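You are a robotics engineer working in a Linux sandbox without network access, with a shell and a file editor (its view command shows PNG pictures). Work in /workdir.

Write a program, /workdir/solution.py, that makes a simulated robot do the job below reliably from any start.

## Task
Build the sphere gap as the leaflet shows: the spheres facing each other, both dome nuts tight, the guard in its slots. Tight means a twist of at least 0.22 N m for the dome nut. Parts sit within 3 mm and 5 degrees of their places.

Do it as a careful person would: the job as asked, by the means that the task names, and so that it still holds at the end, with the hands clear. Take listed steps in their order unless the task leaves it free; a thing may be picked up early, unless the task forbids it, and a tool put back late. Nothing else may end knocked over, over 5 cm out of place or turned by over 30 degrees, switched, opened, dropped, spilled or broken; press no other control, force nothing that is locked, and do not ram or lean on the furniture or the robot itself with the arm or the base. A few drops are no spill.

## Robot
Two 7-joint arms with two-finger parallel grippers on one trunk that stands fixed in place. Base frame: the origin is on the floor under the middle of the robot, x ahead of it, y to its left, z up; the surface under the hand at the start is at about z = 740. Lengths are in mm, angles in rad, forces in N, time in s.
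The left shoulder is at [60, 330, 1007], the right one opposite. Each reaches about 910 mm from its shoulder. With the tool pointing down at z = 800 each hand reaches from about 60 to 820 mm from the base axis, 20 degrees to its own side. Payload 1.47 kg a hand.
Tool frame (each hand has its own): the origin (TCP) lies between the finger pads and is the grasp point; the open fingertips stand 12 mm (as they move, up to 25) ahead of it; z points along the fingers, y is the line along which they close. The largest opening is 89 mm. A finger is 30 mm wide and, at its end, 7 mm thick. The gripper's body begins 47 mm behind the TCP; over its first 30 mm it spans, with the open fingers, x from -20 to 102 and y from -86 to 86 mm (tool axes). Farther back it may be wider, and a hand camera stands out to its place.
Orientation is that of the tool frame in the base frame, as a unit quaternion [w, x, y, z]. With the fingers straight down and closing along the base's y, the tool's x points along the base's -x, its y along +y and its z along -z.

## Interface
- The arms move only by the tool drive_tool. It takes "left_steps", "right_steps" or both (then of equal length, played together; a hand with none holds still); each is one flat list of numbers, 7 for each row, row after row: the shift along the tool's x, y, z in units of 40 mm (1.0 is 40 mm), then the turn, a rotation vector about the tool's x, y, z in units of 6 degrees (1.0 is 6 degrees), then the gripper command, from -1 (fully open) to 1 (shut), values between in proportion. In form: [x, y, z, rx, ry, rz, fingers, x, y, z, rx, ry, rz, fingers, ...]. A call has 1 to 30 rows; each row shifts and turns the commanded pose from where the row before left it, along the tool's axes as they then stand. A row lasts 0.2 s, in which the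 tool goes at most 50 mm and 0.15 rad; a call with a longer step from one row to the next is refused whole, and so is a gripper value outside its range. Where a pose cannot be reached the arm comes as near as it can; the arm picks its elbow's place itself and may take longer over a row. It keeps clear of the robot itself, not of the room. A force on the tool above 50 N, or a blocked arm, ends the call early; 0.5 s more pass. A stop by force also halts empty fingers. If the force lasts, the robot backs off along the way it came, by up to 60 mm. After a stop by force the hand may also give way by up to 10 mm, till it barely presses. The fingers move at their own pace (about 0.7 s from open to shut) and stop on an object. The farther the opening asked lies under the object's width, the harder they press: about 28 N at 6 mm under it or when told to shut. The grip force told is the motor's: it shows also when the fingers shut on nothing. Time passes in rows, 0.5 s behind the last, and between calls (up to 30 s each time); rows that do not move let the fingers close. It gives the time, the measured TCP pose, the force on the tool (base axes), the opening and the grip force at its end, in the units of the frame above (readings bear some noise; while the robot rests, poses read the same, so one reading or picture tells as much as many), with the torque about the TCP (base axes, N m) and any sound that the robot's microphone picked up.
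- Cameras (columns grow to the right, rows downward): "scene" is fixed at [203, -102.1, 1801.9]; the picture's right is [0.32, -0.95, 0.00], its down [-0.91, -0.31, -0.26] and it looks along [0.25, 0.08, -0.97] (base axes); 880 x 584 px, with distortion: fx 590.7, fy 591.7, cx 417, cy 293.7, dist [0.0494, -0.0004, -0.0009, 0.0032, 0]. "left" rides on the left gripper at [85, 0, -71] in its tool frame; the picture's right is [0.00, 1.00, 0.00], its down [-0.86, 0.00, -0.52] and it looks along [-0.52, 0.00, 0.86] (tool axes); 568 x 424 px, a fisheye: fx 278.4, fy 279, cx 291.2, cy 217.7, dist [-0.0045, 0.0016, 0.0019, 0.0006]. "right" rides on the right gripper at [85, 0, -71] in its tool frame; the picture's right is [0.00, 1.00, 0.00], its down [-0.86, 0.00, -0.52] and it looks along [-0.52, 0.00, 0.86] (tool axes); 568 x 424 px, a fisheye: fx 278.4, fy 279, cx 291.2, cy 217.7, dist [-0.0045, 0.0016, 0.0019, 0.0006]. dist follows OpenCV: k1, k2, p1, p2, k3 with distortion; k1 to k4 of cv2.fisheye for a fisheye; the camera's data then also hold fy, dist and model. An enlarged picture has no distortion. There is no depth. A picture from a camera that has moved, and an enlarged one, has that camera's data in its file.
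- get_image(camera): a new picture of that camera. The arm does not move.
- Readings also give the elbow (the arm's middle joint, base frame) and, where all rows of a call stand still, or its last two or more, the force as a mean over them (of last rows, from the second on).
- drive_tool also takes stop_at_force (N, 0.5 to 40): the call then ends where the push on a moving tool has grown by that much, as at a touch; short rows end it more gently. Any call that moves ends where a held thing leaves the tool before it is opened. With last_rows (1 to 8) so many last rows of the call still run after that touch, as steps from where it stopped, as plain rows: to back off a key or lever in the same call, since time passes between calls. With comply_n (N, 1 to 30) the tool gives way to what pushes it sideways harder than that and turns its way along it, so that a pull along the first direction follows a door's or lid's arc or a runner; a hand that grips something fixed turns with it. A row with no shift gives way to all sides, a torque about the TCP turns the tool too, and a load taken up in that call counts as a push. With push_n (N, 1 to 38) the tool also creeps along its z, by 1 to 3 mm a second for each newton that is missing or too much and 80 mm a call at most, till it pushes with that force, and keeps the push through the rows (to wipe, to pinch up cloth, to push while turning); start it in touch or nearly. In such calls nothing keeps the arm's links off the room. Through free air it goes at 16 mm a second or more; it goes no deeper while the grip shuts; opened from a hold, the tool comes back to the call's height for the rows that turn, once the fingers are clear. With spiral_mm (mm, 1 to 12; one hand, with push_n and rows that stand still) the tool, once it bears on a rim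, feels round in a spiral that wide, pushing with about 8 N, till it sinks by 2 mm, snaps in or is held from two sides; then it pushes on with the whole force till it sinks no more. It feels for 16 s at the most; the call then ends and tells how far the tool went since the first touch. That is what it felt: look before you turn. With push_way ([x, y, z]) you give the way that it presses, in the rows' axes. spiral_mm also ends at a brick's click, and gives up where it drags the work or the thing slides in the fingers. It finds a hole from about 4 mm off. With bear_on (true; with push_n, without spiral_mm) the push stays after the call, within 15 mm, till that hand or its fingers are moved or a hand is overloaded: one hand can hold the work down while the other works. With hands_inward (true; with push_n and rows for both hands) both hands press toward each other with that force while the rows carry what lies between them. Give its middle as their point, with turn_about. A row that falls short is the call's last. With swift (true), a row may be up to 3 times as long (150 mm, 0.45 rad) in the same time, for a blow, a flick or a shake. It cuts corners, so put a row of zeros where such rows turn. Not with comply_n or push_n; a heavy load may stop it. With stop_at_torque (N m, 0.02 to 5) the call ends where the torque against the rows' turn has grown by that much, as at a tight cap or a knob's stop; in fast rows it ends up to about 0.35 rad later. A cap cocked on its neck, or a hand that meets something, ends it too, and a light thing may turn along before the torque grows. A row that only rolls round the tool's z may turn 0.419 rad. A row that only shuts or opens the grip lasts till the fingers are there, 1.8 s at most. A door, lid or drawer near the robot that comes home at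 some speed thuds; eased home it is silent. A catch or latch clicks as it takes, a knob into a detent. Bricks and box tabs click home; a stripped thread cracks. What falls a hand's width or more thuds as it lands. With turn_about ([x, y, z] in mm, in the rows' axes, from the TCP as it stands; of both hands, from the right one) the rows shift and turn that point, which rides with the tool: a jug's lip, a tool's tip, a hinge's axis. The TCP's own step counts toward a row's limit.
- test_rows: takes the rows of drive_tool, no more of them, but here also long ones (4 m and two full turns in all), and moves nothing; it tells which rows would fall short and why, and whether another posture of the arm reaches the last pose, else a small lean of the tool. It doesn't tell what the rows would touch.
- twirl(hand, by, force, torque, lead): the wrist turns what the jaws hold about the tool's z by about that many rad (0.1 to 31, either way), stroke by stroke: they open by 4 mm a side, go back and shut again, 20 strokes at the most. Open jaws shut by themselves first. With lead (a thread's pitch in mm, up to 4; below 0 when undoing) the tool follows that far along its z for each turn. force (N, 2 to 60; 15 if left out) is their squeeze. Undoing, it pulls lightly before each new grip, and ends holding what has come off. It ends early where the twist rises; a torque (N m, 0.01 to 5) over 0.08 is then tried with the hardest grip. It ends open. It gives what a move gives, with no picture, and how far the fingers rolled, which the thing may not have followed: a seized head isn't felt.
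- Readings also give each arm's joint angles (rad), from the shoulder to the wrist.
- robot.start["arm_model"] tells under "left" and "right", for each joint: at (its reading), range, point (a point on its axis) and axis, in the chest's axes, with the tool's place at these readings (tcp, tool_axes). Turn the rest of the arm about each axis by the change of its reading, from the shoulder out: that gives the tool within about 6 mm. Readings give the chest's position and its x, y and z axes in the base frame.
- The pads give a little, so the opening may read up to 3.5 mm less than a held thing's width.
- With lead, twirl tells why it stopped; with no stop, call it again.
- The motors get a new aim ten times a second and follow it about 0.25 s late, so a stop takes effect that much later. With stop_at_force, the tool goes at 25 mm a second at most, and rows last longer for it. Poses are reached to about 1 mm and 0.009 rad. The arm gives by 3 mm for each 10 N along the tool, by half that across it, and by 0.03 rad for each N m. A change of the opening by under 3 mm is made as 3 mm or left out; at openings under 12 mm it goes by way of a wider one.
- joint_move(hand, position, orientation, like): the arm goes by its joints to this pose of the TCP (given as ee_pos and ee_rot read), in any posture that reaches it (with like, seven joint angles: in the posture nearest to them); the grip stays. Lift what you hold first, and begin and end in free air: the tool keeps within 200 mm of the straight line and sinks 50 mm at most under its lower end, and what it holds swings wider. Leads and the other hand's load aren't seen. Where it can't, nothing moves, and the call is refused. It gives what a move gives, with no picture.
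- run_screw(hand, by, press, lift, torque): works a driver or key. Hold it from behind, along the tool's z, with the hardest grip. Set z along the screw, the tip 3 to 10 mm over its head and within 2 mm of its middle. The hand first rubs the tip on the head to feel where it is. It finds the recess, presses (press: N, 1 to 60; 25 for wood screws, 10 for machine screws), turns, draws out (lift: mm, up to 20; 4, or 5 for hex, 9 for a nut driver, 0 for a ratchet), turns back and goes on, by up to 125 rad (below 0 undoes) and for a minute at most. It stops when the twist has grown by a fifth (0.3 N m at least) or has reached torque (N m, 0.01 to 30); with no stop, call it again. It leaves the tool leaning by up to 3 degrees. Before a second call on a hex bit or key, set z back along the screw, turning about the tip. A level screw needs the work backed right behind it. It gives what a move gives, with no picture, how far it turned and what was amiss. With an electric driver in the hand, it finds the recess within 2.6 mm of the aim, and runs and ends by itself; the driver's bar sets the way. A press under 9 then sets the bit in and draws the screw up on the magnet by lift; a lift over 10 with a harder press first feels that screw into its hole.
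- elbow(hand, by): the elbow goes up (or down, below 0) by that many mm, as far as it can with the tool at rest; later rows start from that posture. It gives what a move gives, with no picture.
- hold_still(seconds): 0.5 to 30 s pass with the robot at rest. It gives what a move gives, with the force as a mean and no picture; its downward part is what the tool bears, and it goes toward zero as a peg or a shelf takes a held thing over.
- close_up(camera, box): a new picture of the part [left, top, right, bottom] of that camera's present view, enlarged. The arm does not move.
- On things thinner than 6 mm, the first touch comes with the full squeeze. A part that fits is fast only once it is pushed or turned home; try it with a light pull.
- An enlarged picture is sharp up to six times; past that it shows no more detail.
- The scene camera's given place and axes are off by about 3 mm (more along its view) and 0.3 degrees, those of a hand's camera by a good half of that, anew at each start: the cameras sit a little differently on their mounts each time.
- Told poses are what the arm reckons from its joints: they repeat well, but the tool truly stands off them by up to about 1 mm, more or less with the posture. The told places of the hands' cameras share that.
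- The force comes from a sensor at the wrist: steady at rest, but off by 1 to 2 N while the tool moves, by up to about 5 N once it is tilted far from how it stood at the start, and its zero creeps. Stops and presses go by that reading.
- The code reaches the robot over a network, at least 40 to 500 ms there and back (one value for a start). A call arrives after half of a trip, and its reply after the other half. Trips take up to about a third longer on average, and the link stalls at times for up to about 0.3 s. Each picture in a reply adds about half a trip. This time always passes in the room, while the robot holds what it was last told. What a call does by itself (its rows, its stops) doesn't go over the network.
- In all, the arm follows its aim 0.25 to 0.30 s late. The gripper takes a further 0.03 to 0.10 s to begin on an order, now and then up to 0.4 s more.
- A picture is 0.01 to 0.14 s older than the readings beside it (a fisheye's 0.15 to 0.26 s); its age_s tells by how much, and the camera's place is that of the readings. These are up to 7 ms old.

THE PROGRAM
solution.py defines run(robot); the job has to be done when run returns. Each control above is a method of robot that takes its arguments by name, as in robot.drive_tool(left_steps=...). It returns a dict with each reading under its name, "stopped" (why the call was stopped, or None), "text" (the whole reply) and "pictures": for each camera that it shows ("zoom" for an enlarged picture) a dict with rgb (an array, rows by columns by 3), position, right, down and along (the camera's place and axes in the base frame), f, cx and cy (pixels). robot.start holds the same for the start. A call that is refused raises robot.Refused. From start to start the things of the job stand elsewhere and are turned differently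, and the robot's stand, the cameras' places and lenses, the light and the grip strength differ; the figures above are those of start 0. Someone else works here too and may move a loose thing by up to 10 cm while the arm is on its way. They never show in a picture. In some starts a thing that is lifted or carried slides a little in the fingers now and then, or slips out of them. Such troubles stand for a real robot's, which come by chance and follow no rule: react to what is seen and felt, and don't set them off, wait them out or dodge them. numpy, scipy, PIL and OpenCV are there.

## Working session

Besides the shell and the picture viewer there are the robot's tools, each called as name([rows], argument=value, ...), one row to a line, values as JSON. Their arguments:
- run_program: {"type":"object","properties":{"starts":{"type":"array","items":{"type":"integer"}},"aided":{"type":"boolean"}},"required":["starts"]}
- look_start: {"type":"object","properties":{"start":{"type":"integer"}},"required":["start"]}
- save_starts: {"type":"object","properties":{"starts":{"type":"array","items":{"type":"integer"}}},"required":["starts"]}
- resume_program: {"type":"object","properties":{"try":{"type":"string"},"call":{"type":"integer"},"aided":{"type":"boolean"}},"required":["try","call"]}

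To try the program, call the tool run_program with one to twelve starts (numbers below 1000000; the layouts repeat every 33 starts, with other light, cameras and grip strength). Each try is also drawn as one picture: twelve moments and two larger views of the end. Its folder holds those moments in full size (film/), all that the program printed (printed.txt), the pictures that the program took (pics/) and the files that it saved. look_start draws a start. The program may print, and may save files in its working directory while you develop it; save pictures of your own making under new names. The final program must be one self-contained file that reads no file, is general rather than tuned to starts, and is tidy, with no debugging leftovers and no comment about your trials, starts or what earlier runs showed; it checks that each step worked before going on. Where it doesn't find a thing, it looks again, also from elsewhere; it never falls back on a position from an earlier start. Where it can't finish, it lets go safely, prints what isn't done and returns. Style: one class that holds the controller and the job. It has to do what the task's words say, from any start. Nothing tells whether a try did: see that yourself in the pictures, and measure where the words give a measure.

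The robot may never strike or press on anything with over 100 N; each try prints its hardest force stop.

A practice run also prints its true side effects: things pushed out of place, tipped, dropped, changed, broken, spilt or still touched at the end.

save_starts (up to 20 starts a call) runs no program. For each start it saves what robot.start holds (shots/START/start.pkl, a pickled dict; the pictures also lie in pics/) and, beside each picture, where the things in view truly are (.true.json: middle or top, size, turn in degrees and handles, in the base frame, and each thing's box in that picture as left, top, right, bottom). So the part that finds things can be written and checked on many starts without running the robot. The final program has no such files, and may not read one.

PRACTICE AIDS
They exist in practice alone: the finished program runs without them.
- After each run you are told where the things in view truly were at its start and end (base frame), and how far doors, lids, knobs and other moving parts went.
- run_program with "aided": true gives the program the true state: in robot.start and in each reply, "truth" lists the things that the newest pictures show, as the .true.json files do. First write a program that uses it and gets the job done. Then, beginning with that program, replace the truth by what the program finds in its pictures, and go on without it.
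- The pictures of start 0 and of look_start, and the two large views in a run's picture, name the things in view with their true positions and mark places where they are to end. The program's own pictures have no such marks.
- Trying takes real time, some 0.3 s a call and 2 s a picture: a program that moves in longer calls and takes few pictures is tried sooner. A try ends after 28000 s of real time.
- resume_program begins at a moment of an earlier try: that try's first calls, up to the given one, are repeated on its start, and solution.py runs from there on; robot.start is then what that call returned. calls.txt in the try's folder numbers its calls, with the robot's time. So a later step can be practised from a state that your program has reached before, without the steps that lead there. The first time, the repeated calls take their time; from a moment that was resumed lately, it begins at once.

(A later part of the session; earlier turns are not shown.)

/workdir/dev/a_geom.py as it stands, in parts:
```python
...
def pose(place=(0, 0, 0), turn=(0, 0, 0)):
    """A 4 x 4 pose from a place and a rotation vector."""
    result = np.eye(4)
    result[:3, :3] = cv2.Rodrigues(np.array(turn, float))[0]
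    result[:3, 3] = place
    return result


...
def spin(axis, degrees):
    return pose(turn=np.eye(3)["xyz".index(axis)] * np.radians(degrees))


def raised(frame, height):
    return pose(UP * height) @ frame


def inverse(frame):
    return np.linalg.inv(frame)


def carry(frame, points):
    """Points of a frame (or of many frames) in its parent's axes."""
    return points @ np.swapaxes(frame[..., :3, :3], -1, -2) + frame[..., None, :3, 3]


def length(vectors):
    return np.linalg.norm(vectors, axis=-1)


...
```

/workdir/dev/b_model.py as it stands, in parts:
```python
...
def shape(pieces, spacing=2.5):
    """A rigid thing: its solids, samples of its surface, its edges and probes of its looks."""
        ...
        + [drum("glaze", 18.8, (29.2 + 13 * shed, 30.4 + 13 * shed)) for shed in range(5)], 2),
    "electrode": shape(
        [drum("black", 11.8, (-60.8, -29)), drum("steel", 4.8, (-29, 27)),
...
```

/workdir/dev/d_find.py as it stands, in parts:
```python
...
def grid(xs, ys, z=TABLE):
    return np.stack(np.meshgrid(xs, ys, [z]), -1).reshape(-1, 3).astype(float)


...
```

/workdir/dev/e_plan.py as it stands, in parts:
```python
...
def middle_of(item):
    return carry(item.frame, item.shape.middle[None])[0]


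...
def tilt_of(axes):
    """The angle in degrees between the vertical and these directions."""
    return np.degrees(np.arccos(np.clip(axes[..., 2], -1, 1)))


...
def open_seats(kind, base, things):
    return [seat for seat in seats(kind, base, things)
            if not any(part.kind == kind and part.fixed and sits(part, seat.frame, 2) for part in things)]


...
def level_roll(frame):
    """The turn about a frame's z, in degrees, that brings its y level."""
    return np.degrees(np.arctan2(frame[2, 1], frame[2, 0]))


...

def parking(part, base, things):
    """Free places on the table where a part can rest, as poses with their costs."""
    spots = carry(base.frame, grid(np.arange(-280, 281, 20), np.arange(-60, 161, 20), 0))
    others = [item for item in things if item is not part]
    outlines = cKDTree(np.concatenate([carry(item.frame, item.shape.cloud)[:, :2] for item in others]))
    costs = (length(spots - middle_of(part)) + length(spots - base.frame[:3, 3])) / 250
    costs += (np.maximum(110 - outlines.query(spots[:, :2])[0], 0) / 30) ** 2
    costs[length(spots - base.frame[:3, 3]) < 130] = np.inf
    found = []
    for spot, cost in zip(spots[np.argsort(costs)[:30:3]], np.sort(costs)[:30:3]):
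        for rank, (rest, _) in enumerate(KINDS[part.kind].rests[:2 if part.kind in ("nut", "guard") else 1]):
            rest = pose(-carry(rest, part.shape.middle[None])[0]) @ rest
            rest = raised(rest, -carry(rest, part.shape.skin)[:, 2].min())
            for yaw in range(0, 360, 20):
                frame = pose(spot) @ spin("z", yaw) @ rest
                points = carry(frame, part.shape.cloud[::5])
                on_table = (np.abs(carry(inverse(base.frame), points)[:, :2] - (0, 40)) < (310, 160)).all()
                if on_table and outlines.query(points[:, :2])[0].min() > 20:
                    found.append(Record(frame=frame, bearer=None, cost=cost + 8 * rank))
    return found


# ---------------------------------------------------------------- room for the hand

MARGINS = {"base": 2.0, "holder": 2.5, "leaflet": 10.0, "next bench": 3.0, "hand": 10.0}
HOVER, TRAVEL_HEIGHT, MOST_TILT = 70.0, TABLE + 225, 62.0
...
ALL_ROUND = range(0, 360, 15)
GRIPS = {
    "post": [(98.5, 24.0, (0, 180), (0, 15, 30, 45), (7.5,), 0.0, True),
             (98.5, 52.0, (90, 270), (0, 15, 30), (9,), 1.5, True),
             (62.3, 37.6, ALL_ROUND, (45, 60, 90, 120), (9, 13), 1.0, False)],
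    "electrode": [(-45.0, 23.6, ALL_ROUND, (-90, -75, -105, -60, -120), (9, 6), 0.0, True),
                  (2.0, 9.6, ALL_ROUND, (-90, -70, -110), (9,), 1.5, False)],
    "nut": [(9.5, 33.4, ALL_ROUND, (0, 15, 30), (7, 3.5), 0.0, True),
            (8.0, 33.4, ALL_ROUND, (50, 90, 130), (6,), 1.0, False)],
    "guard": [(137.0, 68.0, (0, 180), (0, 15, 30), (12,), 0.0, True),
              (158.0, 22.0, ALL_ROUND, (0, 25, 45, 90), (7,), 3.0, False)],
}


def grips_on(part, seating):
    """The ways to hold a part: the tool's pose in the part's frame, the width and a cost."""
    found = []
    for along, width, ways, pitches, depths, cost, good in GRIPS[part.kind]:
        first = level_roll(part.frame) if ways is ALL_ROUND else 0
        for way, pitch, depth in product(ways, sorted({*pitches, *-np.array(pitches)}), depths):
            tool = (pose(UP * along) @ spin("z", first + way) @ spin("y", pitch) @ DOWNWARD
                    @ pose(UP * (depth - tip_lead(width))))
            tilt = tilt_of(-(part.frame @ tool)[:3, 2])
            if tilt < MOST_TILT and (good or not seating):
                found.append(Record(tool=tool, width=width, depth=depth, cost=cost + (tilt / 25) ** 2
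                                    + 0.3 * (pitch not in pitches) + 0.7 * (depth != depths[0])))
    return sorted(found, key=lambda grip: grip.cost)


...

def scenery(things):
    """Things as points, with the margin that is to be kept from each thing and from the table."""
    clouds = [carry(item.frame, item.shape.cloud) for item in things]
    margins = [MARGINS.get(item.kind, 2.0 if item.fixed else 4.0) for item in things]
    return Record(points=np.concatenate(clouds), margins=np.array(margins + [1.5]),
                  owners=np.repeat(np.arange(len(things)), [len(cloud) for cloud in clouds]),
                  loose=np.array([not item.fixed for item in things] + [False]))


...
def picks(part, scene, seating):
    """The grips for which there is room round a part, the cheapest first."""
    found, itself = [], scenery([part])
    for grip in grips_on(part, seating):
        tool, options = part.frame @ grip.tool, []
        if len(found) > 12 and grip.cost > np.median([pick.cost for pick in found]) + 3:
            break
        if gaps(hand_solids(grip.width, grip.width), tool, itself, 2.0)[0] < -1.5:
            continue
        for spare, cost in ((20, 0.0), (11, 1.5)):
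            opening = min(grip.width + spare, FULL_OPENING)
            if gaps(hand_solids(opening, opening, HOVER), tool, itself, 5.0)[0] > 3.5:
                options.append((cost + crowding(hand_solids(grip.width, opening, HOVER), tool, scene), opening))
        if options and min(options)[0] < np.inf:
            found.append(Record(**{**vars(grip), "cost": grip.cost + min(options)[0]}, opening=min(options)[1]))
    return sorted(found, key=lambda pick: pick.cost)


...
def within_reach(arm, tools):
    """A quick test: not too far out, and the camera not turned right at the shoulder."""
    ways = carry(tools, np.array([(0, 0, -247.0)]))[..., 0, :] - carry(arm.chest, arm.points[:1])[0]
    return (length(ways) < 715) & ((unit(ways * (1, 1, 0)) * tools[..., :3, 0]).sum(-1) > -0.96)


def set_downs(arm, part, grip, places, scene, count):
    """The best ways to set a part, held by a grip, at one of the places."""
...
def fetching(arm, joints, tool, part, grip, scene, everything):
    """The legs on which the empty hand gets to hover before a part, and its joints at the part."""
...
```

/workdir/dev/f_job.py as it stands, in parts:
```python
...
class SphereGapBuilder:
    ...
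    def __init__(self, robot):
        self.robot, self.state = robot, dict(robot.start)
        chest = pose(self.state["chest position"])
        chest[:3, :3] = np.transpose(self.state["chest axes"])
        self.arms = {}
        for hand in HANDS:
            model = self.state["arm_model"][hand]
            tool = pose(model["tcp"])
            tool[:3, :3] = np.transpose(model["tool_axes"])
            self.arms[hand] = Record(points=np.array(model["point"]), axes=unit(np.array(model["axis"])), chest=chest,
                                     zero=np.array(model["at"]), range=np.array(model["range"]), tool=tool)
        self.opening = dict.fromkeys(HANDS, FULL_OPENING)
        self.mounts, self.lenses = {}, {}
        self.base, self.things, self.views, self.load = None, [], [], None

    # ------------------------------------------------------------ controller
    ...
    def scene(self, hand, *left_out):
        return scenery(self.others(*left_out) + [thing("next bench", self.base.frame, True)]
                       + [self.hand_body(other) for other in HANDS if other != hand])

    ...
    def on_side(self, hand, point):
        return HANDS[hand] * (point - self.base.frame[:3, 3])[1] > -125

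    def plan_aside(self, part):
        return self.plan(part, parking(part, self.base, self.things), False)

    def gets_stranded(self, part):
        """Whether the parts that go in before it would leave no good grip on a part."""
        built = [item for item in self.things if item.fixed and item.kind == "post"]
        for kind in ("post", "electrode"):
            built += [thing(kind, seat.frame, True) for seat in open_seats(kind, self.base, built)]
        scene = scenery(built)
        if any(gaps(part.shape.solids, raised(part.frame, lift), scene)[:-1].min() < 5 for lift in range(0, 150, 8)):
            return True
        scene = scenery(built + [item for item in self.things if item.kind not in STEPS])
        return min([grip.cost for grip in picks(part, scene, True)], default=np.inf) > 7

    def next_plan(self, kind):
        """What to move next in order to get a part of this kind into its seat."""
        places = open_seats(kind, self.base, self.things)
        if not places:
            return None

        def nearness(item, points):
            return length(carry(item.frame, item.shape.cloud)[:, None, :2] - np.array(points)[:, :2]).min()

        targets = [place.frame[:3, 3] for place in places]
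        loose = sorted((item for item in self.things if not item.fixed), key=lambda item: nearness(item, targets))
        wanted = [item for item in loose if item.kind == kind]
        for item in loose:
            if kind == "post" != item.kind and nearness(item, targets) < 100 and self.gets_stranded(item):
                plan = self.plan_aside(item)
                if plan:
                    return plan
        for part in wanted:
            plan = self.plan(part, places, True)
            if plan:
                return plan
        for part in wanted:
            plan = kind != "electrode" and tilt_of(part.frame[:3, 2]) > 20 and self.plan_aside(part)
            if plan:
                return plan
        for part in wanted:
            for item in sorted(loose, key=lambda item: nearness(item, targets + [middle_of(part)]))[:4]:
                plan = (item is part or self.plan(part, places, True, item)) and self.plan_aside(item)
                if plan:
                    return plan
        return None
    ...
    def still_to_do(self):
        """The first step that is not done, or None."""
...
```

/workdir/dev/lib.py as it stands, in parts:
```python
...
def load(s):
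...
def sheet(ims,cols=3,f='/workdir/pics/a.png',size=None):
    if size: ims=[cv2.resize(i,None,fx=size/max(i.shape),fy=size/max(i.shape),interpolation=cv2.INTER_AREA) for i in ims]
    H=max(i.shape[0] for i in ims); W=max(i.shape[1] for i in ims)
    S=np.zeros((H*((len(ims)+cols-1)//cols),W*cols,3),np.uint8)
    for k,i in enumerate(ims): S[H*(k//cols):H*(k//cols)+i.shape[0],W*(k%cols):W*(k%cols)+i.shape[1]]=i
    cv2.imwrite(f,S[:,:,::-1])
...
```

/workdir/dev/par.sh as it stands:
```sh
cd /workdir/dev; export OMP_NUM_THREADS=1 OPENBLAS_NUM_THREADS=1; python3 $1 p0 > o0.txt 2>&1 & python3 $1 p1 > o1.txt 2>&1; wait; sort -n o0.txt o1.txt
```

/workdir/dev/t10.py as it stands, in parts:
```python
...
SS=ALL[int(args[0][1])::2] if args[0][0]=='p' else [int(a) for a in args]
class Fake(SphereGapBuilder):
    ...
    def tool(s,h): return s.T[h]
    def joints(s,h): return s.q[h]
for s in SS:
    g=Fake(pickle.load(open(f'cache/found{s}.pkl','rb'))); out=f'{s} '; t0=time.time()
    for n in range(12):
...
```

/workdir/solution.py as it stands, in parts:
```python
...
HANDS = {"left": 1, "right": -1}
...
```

```bash
cd /workdir/dev; cat > t11.py <<'EOF'
import sys; A=sys.argv[1:]
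src=open('t10.py').read(); exec(src[:src.index('for s in SS:')])
def top(g,title):
    im=np.full((560,760,3),255,np.uint8); b=g.base.frame[:3,3]
    P=np.concatenate([np.c_[carry(t.frame,t.shape.skin),np.full(len(t.shape.skin),i)] for i,t in enumerate(g.things)]); P=P[np.argsort(P[:,2])]
    col={'base':(150,80,80),'post':(200,160,0),'electrode':(230,90,30),'nut':(0,160,0),'guard':(120,200,255),'holder':(200,170,130),'leaflet':(200,200,200)}
    for x,y,z,i in P:
        c=np.array(col[g.things[int(i)].kind])*(0.6+0.4*min((z-740)/60,1)); cv2.circle(im,(int(380-(y-b[1])),int(320-(x-b[0]))),2,tuple(int(v) for v in c),-1)
    cv2.putText(im,title+' base %d,%d'%(b[0],b[1]),(10,545),0,0.7,(0,0,0),2)
    return im
ims=[]
for s in SS:
    g=Fake(pickle.load(open(f'cache/found{s}.pkl','rb')))
    for n in range(12):
        k=g.still_to_do()
        if k is None: break
        p=g.next_plan(k)
        if p is None: break
        p.part.frame=p.option.frame; p.part.fixed=p.seating; p.part.tight=True
    ims.append(top(g,f'{s} {k}'))
    if k is None: continue
    places=open_seats(k,g.base,g.things); print(s,k,'seats',[p.frame[:3,3].round() for p in places])
    for part in [t for t in g.things if t.kind==k and not t.fixed]:
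      for h,arm in g.arms.items():
        sc=g.scene(h,part)
        for seating in (True,False):
            P=picks(part,sc,seating); R=[p for p in P if within_reach(arm,part.frame@p.tool)]
            pl=places if seating else parking(part,g.base,g.things); pl=[p for p in pl if g.on_side(h,p.frame[:3,3])]
            O=[set_downs(arm,part,p,pl,sc,8) if pl else [] for p in R[:40]]
            F=[fetching(arm,g.joints(h),g.tool(h),part,p,sc,g.scene(h))[1] for p,o in zip(R,O) if o][:6]
            print('  ',middle_of(part).round(),'tilt %d'%tilt_of(part.frame[:3,2]),h,'seat' if seating else 'park','side',g.on_side(h,middle_of(part)),'picks',len(P),'reach',len(R),'places',len(pl),'with setdown',sum(map(bool,O)),'fetch',[f is not None for f in F])
sheet(ims,2)
EOF
timeout 300 python3 t11.py 101 100 107 99
```

```text
101 electrode seats [array([490., -85., 867.])]
   [327. 181. 760.] tilt 90 left seat side True picks 0 reach 0 places 1 with setdown 0 fetch []
   [327. 181. 760.] tilt 90 left park side True picks 0 reach 0 places 53 with setdown 0 fetch []
   [327. 181. 760.] tilt 90 right seat side False picks 0 reach 0 places 1 with setdown 0 fetch []
   [327. 181. 760.] tilt 90 right park side False picks 0 reach 0 places 67 with setdown 0 fetch []
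100 electrode seats [array([540.,  14., 867.]), array([ 539., -136.,  867.])]
   [394. 162. 760.] tilt 90 left seat side True picks 0 reach 0 places 2 with setdown 0 fetch []
   [394. 162. 760.] tilt 90 left park side True picks 0 reach 0 places 37 with setdown 0 fetch []
   [394. 162. 760.] tilt 90 right seat side False picks 0 reach 0 places 2 with setdown 0 fetch []
   [394. 162. 760.] tilt 90 right park side False picks 0 reach 0 places 45 with setdown 0 fetch []
   [638.  -3. 759.] tilt 83 left seat side True picks 0 reach 0 places 2 with setdown 0 fetch []
   [638.  -3. 759.] tilt 83 left park side True picks 0 reach 0 places 30 with setdown 0 fetch []
   [638.  -3. 759.] tilt 83 right seat side True picks 0 reach 0 places 2 with setdown 0 fetch []
   [638.  -3. 759.] tilt 83 right park side True picks 0 reach 0 places 72 with setdown 0 fetch []
107 electrode seats [array([440., -86., 867.])]
   [569. -34. 757.] tilt 85 left seat side True picks 0 reach 0 places 1 with setdown 0 fetch []
   [569. -34. 757.] tilt 85 left park side True picks 0 reach 0 places 24 with setdown 0 fetch []
   [569. -34. 757.] tilt 85 right seat side True picks 0 reach 0 places 1 with setdown 0 fetch []
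   [569. -34. 757.] tilt 85 right park side True picks 0 reach 0 places 59 with setdown 0 fetch []
99 post seats [array([540., -85., 756.])]
   [715. 265. 769.] tilt 93 left seat side True picks 1 reach 0 places 1 with setdown 0 fetch []
   [715. 265. 769.] tilt 93 left park side True picks 45 reach 26 places 90 with setdown 0 fetch []
   [715. 265. 769.] tilt 93 right seat side False picks 1 reach 0 places 1 with setdown 0 fetch []
   [715. 265. 769.] tilt 93 right park side False picks 45 reach 0 places 180 with setdown 0 fetch []
```

View /workdir/pics/a.png

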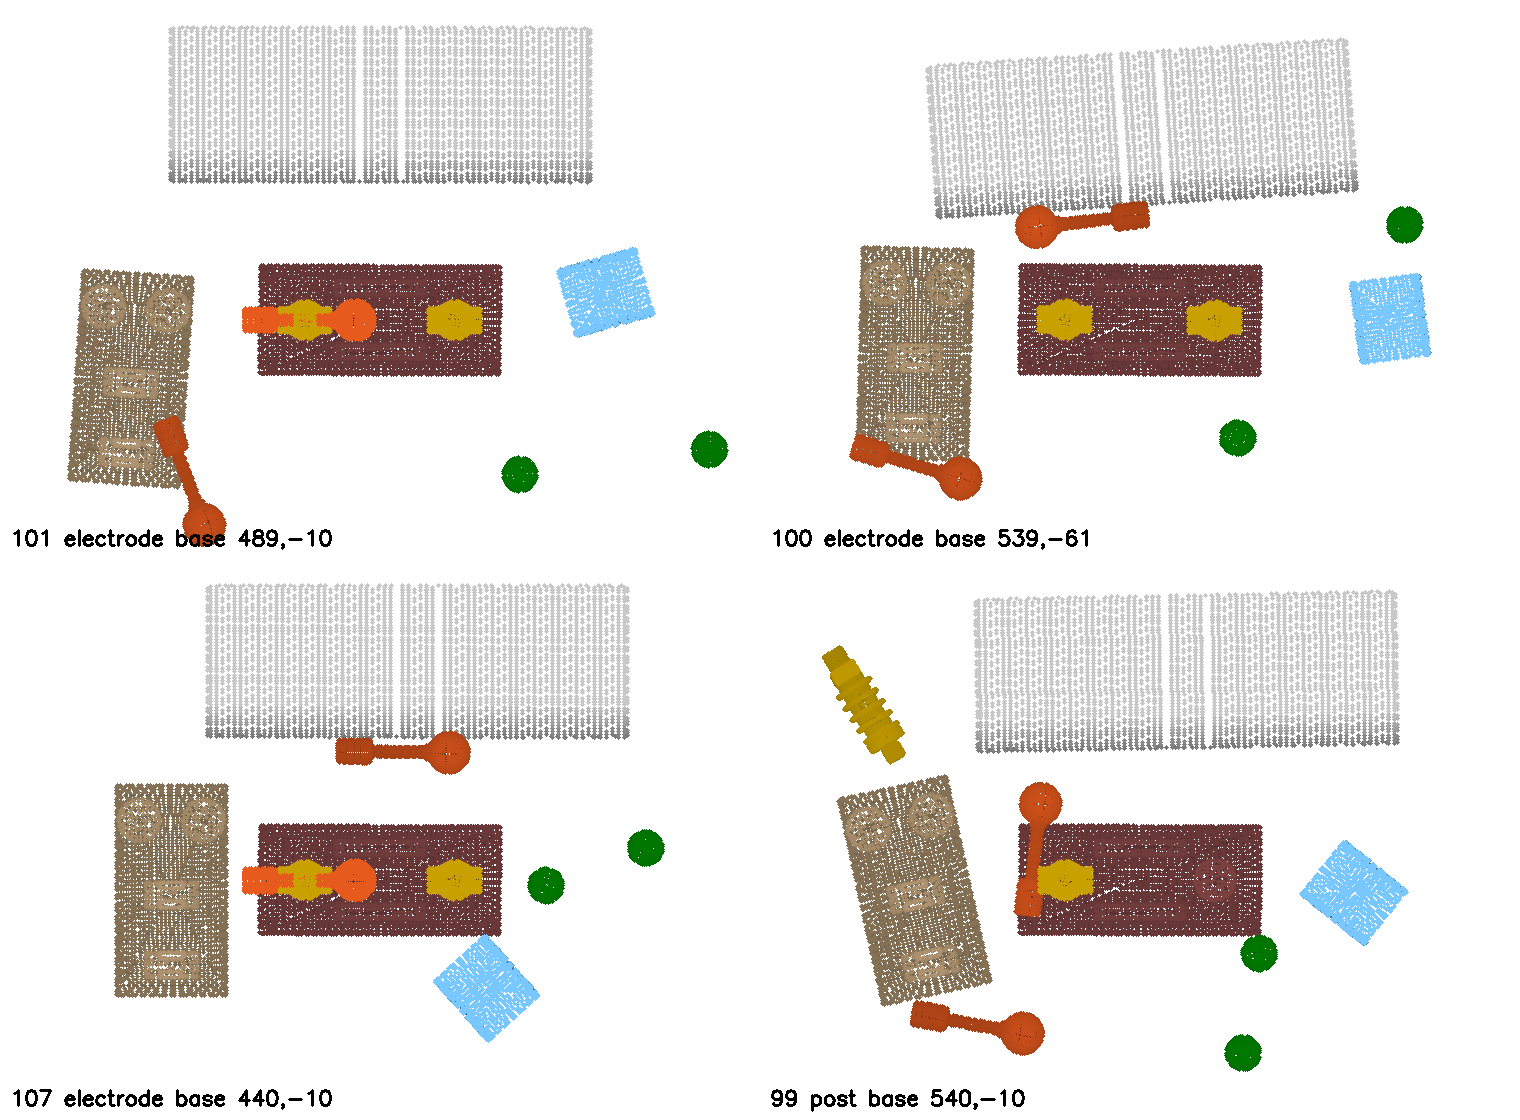

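```bash
cd /workdir/dev; timeout 400 python3 t11.py 110 111 113 114 121 123 | grep -v "side False"
```

```text
110 nut seats [array([491., 215., 876.])]
   [565.  95. 752.] tilt 0 left seat side True picks 0 reach 0 places 1 with setdown 0 fetch []
   [565.  95. 752.] tilt 0 left park side True picks 0 reach 0 places 174 with setdown 0 fetch []
   [565.  95. 752.] tilt 0 right seat side True picks 0 reach 0 places 1 with setdown 0 fetch []
   [565.  95. 752.] tilt 0 right park side True picks 0 reach 0 places 360 with setdown 0 fetch []
111 electrode seats [array([440.,  15., 867.])]
   [294. 305. 760.] tilt 90 left seat side True picks 0 reach 0 places 1 with setdown 0 fetch []
   [294. 305. 760.] tilt 90 left park side True picks 0 reach 0 places 60 with setdown 0 fetch []
113 electrode seats [array([540., 165., 867.])]
   [594. 175. 763.] tilt 93 left seat side True picks 0 reach 0 places 1 with setdown 0 fetch []
   [594. 175. 763.] tilt 93 left park side True picks 0 reach 0 places 30 with setdown 0 fetch []
   [594. 175. 763.] tilt 93 right seat side True picks 0 reach 0 places 1 with setdown 0 fetch []
   [594. 175. 763.] tilt 93 right park side True picks 0 reach 0 places 46 with setdown 0 fetch []
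114 electrode seats [array([ 441., -185.,  867.])]
   [371.  22. 757.] tilt 85 left seat side True picks 0 reach 0 places 1 with setdown 0 fetch []
   [371.  22. 757.] tilt 85 left park side True picks 0 reach 0 places 75 with setdown 0 fetch []
121 post seats [array([489.,  64., 756.])]
   [296. 252. 765.] tilt 89 left seat side True picks 0 reach 0 places 1 with setdown 0 fetch []
   [296. 252. 765.] tilt 89 left park side True picks 30 reach 26 places 106 with setdown 4 fetch [False, False, False, False]
123 post seats [array([ 490., -136.,  756.])]
   [611. 216. 759.] tilt 88 left seat side True picks 0 reach 0 places 1 with setdown 0 fetch []
   [611. 216. 759.] tilt 88 left park side True picks 11 reach 11 places 18 with setdown 2 fetch [False, False]
```

View /workdir/pics/a.png

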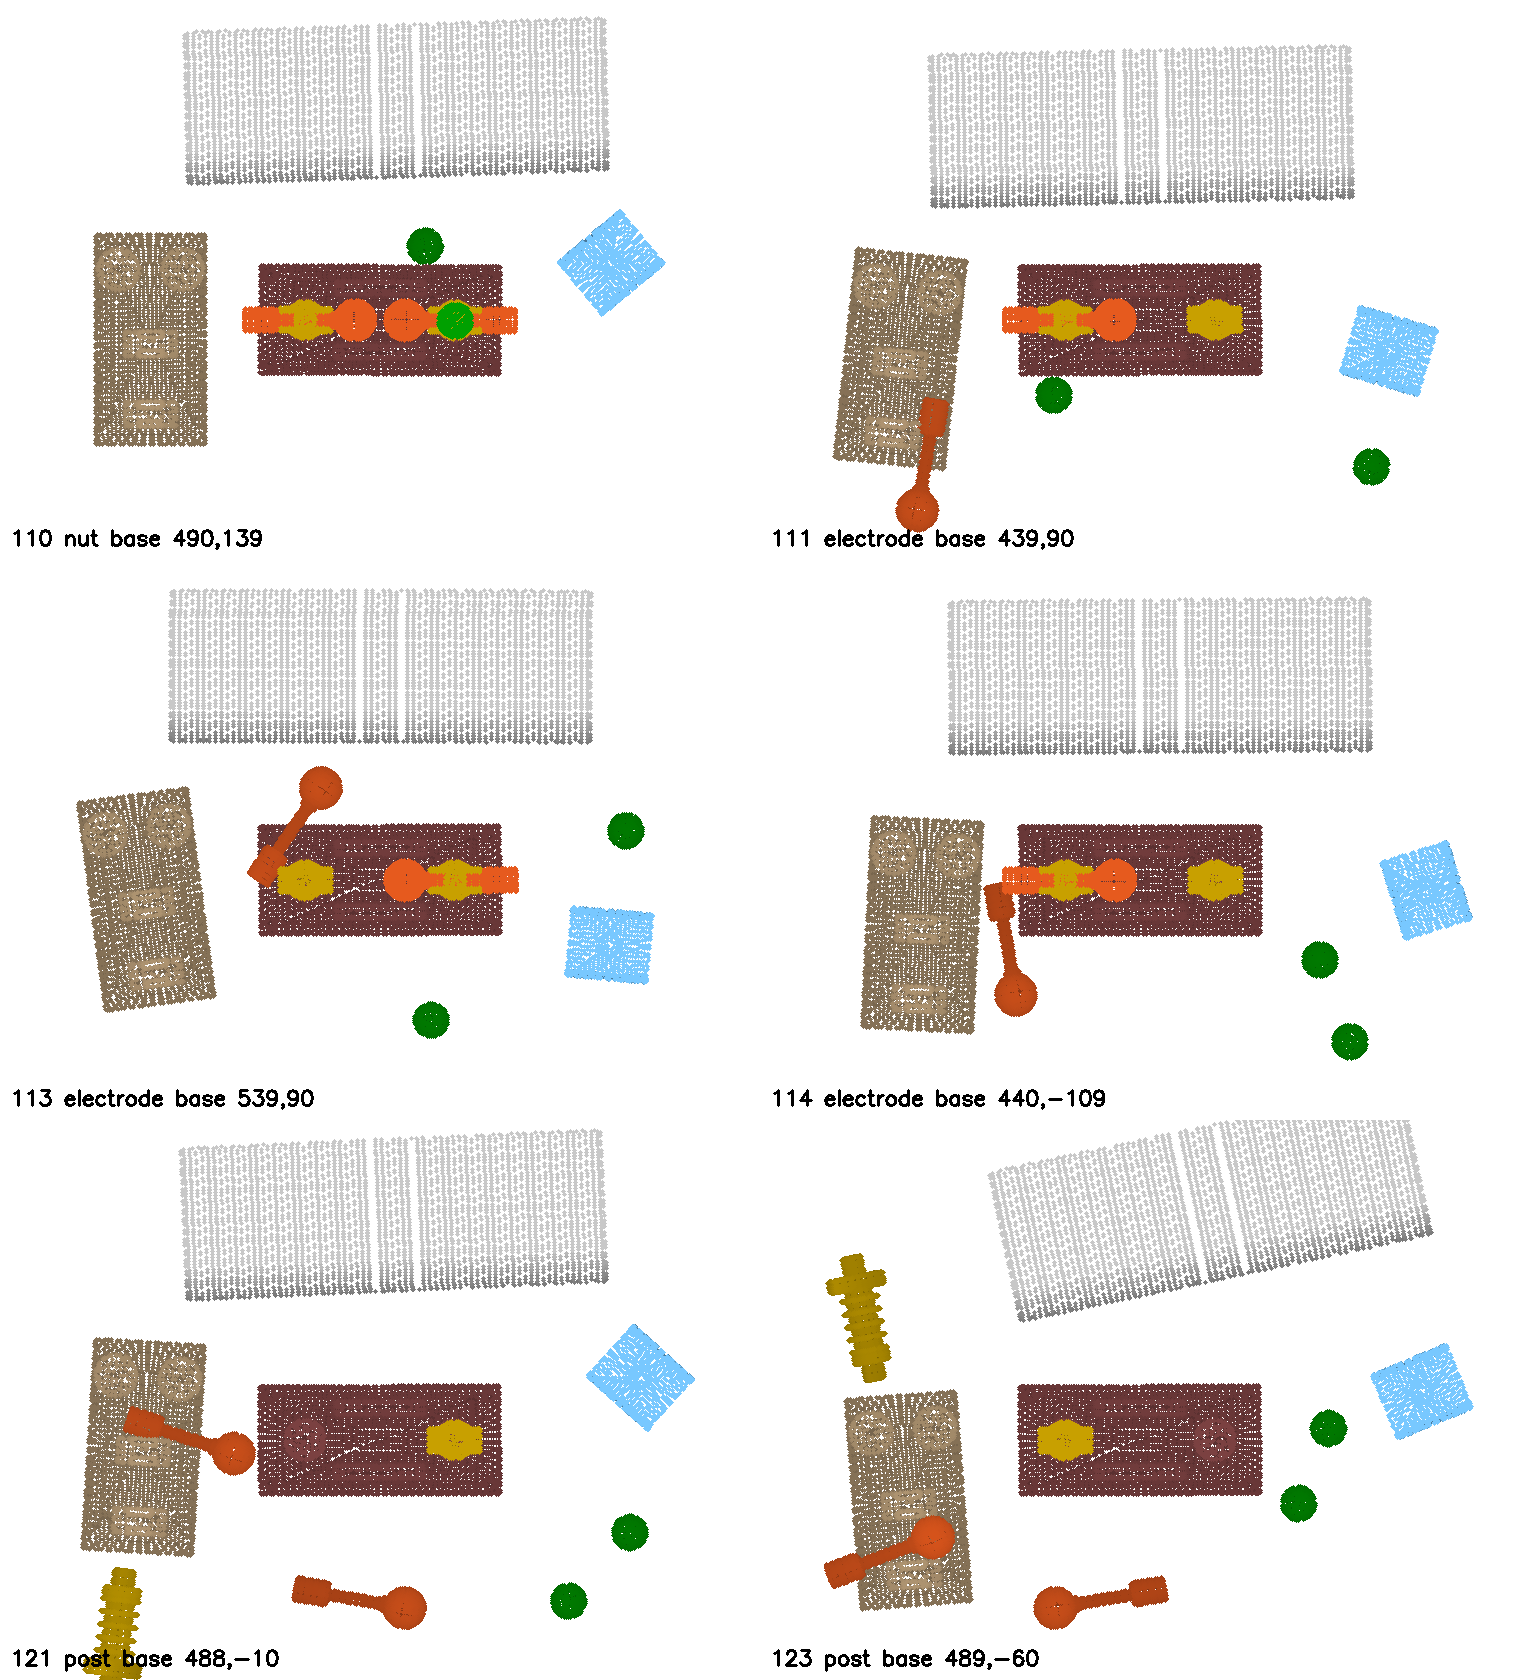

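```bash
cd /workdir/dev; python3 - <<'EOF'
s=open('e_plan.py').read()
a=s.index('def parking('); b=s.index('# ---------------------------------------------------------------- room for the hand')
s=s[:a]+'''def parking(part, base, things, lying=False):
    """Free places on the table where a part can rest, as poses with their costs."""
    spots = carry(base.frame, grid(np.arange(-280, 281, 20), np.arange(-60, 161, 20), 0))
    others = [item for item in things if item is not part]
    outlines = cKDTree(np.concatenate([carry(item.frame, item.shape.cloud)[:, :2] for item in others]))
    costs = (length(spots - middle_of(part)) + length(spots - base.frame[:3, 3])) / 250
    costs += (np.maximum(110 - outlines.query(spots[:, :2])[0], 0) / 30) ** 2
    costs[length(spots - base.frame[:3, 3]) < 130] = np.inf
    rest = spin("y", -90) @ spin("z", -level_roll(part.frame)) if lying else KINDS[part.kind].rests[0][0]
    rest = pose(-carry(rest, part.shape.middle[None])[0]) @ rest
    rest = raised(rest, -carry(rest, part.shape.skin)[:, 2].min())
    found = []
    for index, yaw in product(np.argsort(costs)[:30:3], range(0, 360, 20)):
        frame = pose(spots[index]) @ spin("z", yaw) @ rest
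        points = carry(frame, part.shape.cloud[::5])
        on_table = (np.abs(carry(inverse(base.frame), points)[:, :2] - (0, 40)) < (310, 160)).all()
        if on_table and outlines.query(points[:, :2])[0].min() > 20:
            found.append(Record(frame=frame, bearer=None, cost=costs[index]))
    return found


'''+s[b:]
s=s.replace('"leaflet": 10.0','"leaflet": 5.0')
a=s.index('GRIPS = {'); b=s.index('def grips_on')
s=s[:a]+'''GRIPS = {
    "post": [(98.5, 24.0, (0, 180), (0, 15, 30, 45), (7.5,), 0.0, True),
             (98.5, 52.0, (90, 270), (0, 15, 30, 45), (9, 5), 1.5, True),
             (68.8, 37.6, ALL_ROUND, (45, 60, 90, 120), (9, 13, 6), 1.0, False)],
    "electrode": [(-45.0, 23.6, ALL_ROUND, (-90, -75, -105, -60, -120), (9, 6, 4), 0.0, True),
                  (2.0, 9.6, ALL_ROUND, (-90, -70, -110), (9, 6, 4), 1.5, False)],
    "nut": [(9.5, 33.4, ALL_ROUND, (0, 15, 30), (7, 3.5), 0.0, True),
            (8.0, 33.4, ALL_ROUND, (50, 90, 130), (6,), 1.0, False)],
    "guard": [(137.0, 68.0, (0, 180), (0, 15, 30), (12,), 0.0, True),
              (158.0, 22.0, ALL_ROUND, (0, 25, 45, 90), (7,), 3.0, False)],
}


'''+s[b:]
s=s.replace("+ 0.7 * (depth != depths[0])))","+ 0.8 * depths.index(depth)))")
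s=s.replace("for spare, cost in ((20, 0.0), (11, 1.5)):","for spare, cost in ((20, 0.0), (11, 1.5), (7, 3.5)):")
s=s.replace("tool, itself, 5.0)[0] > 3.5:","tool, itself, 5.0)[0] > 2.5:")
s=s.replace('''def scenery(things):''','''def scenery(things, care=1.0):''').replace("margins=np.array(margins + [1.5])","margins=care * np.array(margins + [1.5])")
open('e_plan.py','w').write(s)

s=open('f_job.py').read()
s=s.replace('''        self.base, self.things, self.views, self.load = None, [], [], None
''','''        self.base, self.things, self.views, self.load, self.care = None, [], [], None, 1.0
''')
s=s.replace("for other in HANDS if other != hand])","for other in HANDS if other != hand], self.care)")
s=s.replace('''    def plan_aside(self, part):
        return self.plan(part, parking(part, self.base, self.things), False)
''','''    def plan_aside(self, part):
        """A plan to rest a part the right way up on a free spot."""
        return self.plan(part, parking(part, self.base, self.things), False)

    def plan_turn(self, part):
        """A plan to lay a tipped part down anew, so that it can be stood up from there."""
        kept = part.frame
        for place in parking(part, self.base, self.things, lying=True)[:100:5]:
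            plan = self.plan(part, [place], False)
            part.frame = plan.option.frame if plan else kept
            onward, part.frame = plan and self.plan_aside(part), kept
            if onward:
                return plan
        return None
''')
s=s.replace('''        for kind in ("post", "electrode"):
            built +=''','''        for kind in ("post", "electrode", "nut"):
            built +=''')
s=s.replace('''tilt_of(part.frame[:3, 2]) > 20 and self.plan_aside(part)''','''tilt_of(part.frame[:3, 2]) > 20 and (
                self.plan_aside(part) or self.plan_turn(part))''')
s=s.replace('''    def next_plan(self, kind):
        """What to move next in order to get a part of this kind into its seat."""
        places = open_seats(kind, self.base, self.things)
        if not places:
            return None
''','''    def next_plan(self, kind):
        """What to move next in order to get a part of this kind into its seat."""
        places = open_seats(kind, self.base, self.things)
        for self.care in (1.0, 0.4):
            plan = places and self.first_plan(kind, places)
            if plan:
                return plan
        return None

    def first_plan(self, kind, places):
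        """Saves what would be hemmed in, else seats a part, else stands it up, else makes room."""''')
open('f_job.py','w').write(s)
s=open('t10.py').read()
s=s.replace("+' '\n        p.part","+('!' if g.care<1 else '')+' '\n        p.part")
open('t10.py','w').write(s)
EOF
timeout 570 sh par.sh t10.py
```

```text
23 pL1 pL1 eL2 *eL3w10 eL2 nR1 *nR8(15/15) nR2 gR1  16s
99 pL0 *pL5w38 pL7(45/45) *eL3w10 eL2 NO PLAN electrode 70s
100 *eR11(16/4)w10 pR0 pL1 eR2 *eL9(30/4)w10 eL2 nR1 nR4(15/15) gR1  20s
101 pL0 pL1 eL2 *eL5(15/4)w10 eL2 nR1 nR5(15/15) gR1  15s
102 pL1 pL1 eR4(16/0) eL3 nR1 nR5(15/15) gR1  12s
103 pL0 pL1 eR3(16/15) eL5 nL1 nR1 gR1  18s
104 *eL4 pL0 pL1 eL2 eR3 nR4(15/15) nR1 gR2(15/15)  17s
105 *eR6(24/11) pL0 pL1 eL2 eR3(11/15) nR1 nR2 gR1  16s
106 *nR6(15/15) pR0 *eL9 pL1 eR2 eL3 nR1 nR1 gR2(15/15)  20s
107 pL0 pL1 eL3 *eR12(16/4)w10 eL2 nR1 *gR1 nR3(15/15) gR1  27s
108 pR0 NO PLAN post 20s
109 pL0 pL1 eL4(16/0) eL4 nR3(15/15) nR1 gR1  15s
110 pR0 pL1 eL4(10/15) eL2 nR1 NO PLAN nut 37s
111 *eR3 pL0 pL1 eR2 NO PLAN electrode 24s
112 pL0 pL0 eL4(10/15) eL4(15/0) nR1 nR2 gR0  12s
113 *eL6w10 *eR6(19/4) pL1 pL1 eR3 eL2 nR1 nR1 gR1  20s
114 *eR3 *nR7 *eL11(21/22)w10 pL1 pL1 eL2 eR2 nR1 nR1 gR1  23s
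115 pR0 pL0 eL2 *eL6w10 eL2 nR2 nR4(15/15) gR1  12s
116 *gR2 pL0 pL2(15/15) eL2 eL3(5/15) nR1 nR3 gR1  11s
117 pL2(30/15) pL1 eL2(18/0) eL2 nR1 nR3 gR1  8s
118 *eL7w10 pR0 *eL7(16/4)w10 pL1 eL2 eR2 nR2 nL1 gR1  24s
119 *eL4(15/11) pR0 pL1 eL2(4/15) eR2 nR1 nR2 gR1  13s
120 pL1 pL0 eL2 eL3 nR1 nR5(15/15) gR1  13s
121 *eL4(19/4) pR0 NO PLAN post 19s
123 *eL3w10 pL0 NO PLAN post 21s
124 pR0 pL1 eL3 NO PLAN electrode 47s
125 *eR3(17/4) pL0 pL1 eR2 eL2 nR1 nR3(15/15) gR1  13s
126 pL0 pL1 eL1 eL3 nR1 nR2 gR1  10s
127 pL0 pL1 eL3(10/15) *eL5w10 eL3 nL1 nR1 gR1  16s
128 *eR8w10 pL1 pL1 eR2 *eR4w10 eL2 nL2 nR1 gR1  27s
129 *eL5w10 pL0 pL0 eL2 eL3 nR1 nR2 gR1  14s
130 pL1 *pR12(24/60)w38 pL1 eR2 eL3 nL1 nR1 gR1  15s
131 *eL4 pR1(15/15) pL1 eR4(23/15) eL3(4/15) nR1 nR3(15/15) gR2(15/15)  19s
```

```bash
cd /workdir/dev; sed -i 's/^sheet(ims,2)/sheet(ims,3,size=520)/' t11.py; sed -i 's/print(s,k,.seats.,\[p.frame\[:3,3\].round() for p in places\])/print(s,k,"seats",[p.frame[:3,3].round() for p in places]); g.care=0.4/' t11.py;  timeout 500 python3 t11.py 99 108 110 111 124 123 | grep -v "side False"
```

```text
99 electrode seats [array([539., -85., 867.])]
   [571.  95. 765.] tilt 91 left seat side True picks 0 reach 0 places 1 with setdown 0 fetch []
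   [571.  95. 765.] tilt 91 left park side True picks 0 reach 0 places 29 with setdown 0 fetch []
   [571.  95. 765.] tilt 91 right seat side True picks 0 reach 0 places 1 with setdown 0 fetch []
   [571.  95. 765.] tilt 91 right park side True picks 0 reach 0 places 47 with setdown 0 fetch []
108 post seats [array([439., 116., 756.])]
   [258.  -3. 776.] tilt 101 left seat side True picks 0 reach 0 places 1 with setdown 0 fetch []
   [258.  -3. 776.] tilt 101 left park side True picks 29 reach 29 places 44 with setdown 0 fetch []
   [258.  -3. 776.] tilt 101 right seat side True picks 0 reach 0 places 1 with setdown 0 fetch []
   [258.  -3. 776.] tilt 101 right park side True picks 29 reach 29 places 158 with setdown 0 fetch []
110 nut seats [array([491., 215., 876.])]
   [565.  95. 752.] tilt 0 left seat side True picks 0 reach 0 places 1 with setdown 0 fetch []
   [565.  95. 752.] tilt 0 left park side True picks 0 reach 0 places 90 with setdown 0 fetch []
   [565.  95. 752.] tilt 0 right seat side True picks 0 reach 0 places 1 with setdown 0 fetch []
   [565.  95. 752.] tilt 0 right park side True picks 0 reach 0 places 180 with setdown 0 fetch []
111 electrode seats [array([440.,  15., 867.])]
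   [294. 305. 760.] tilt 90 left seat side True picks 0 reach 0 places 1 with setdown 0 fetch []
   [294. 305. 760.] tilt 90 left park side True picks 0 reach 0 places 60 with setdown 0 fetch []
124 electrode seats [array([540., -86., 867.])]
   [579.  87. 763.] tilt 93 left seat side True picks 4 reach 4 places 1 with setdown 0 fetch []
   [579.  87. 763.] tilt 93 left park side True picks 4 reach 4 places 39 with setdown 0 fetch []
   [579.  87. 763.] tilt 93 right seat side True picks 0 reach 0 places 1 with setdown 0 fetch []
   [579.  87. 763.] tilt 93 right park side True picks 0 reach 0 places 40 with setdown 0 fetch []
123 post seats [array([ 490., -136.,  756.])]
   [611. 216. 759.] tilt 88 left seat side True picks 0 reach 0 places 1 with setdown 0 fetch []
   [611. 216. 759.] tilt 88 left park side True picks 16 reach 14 places 18 with setdown 0 fetch []
```

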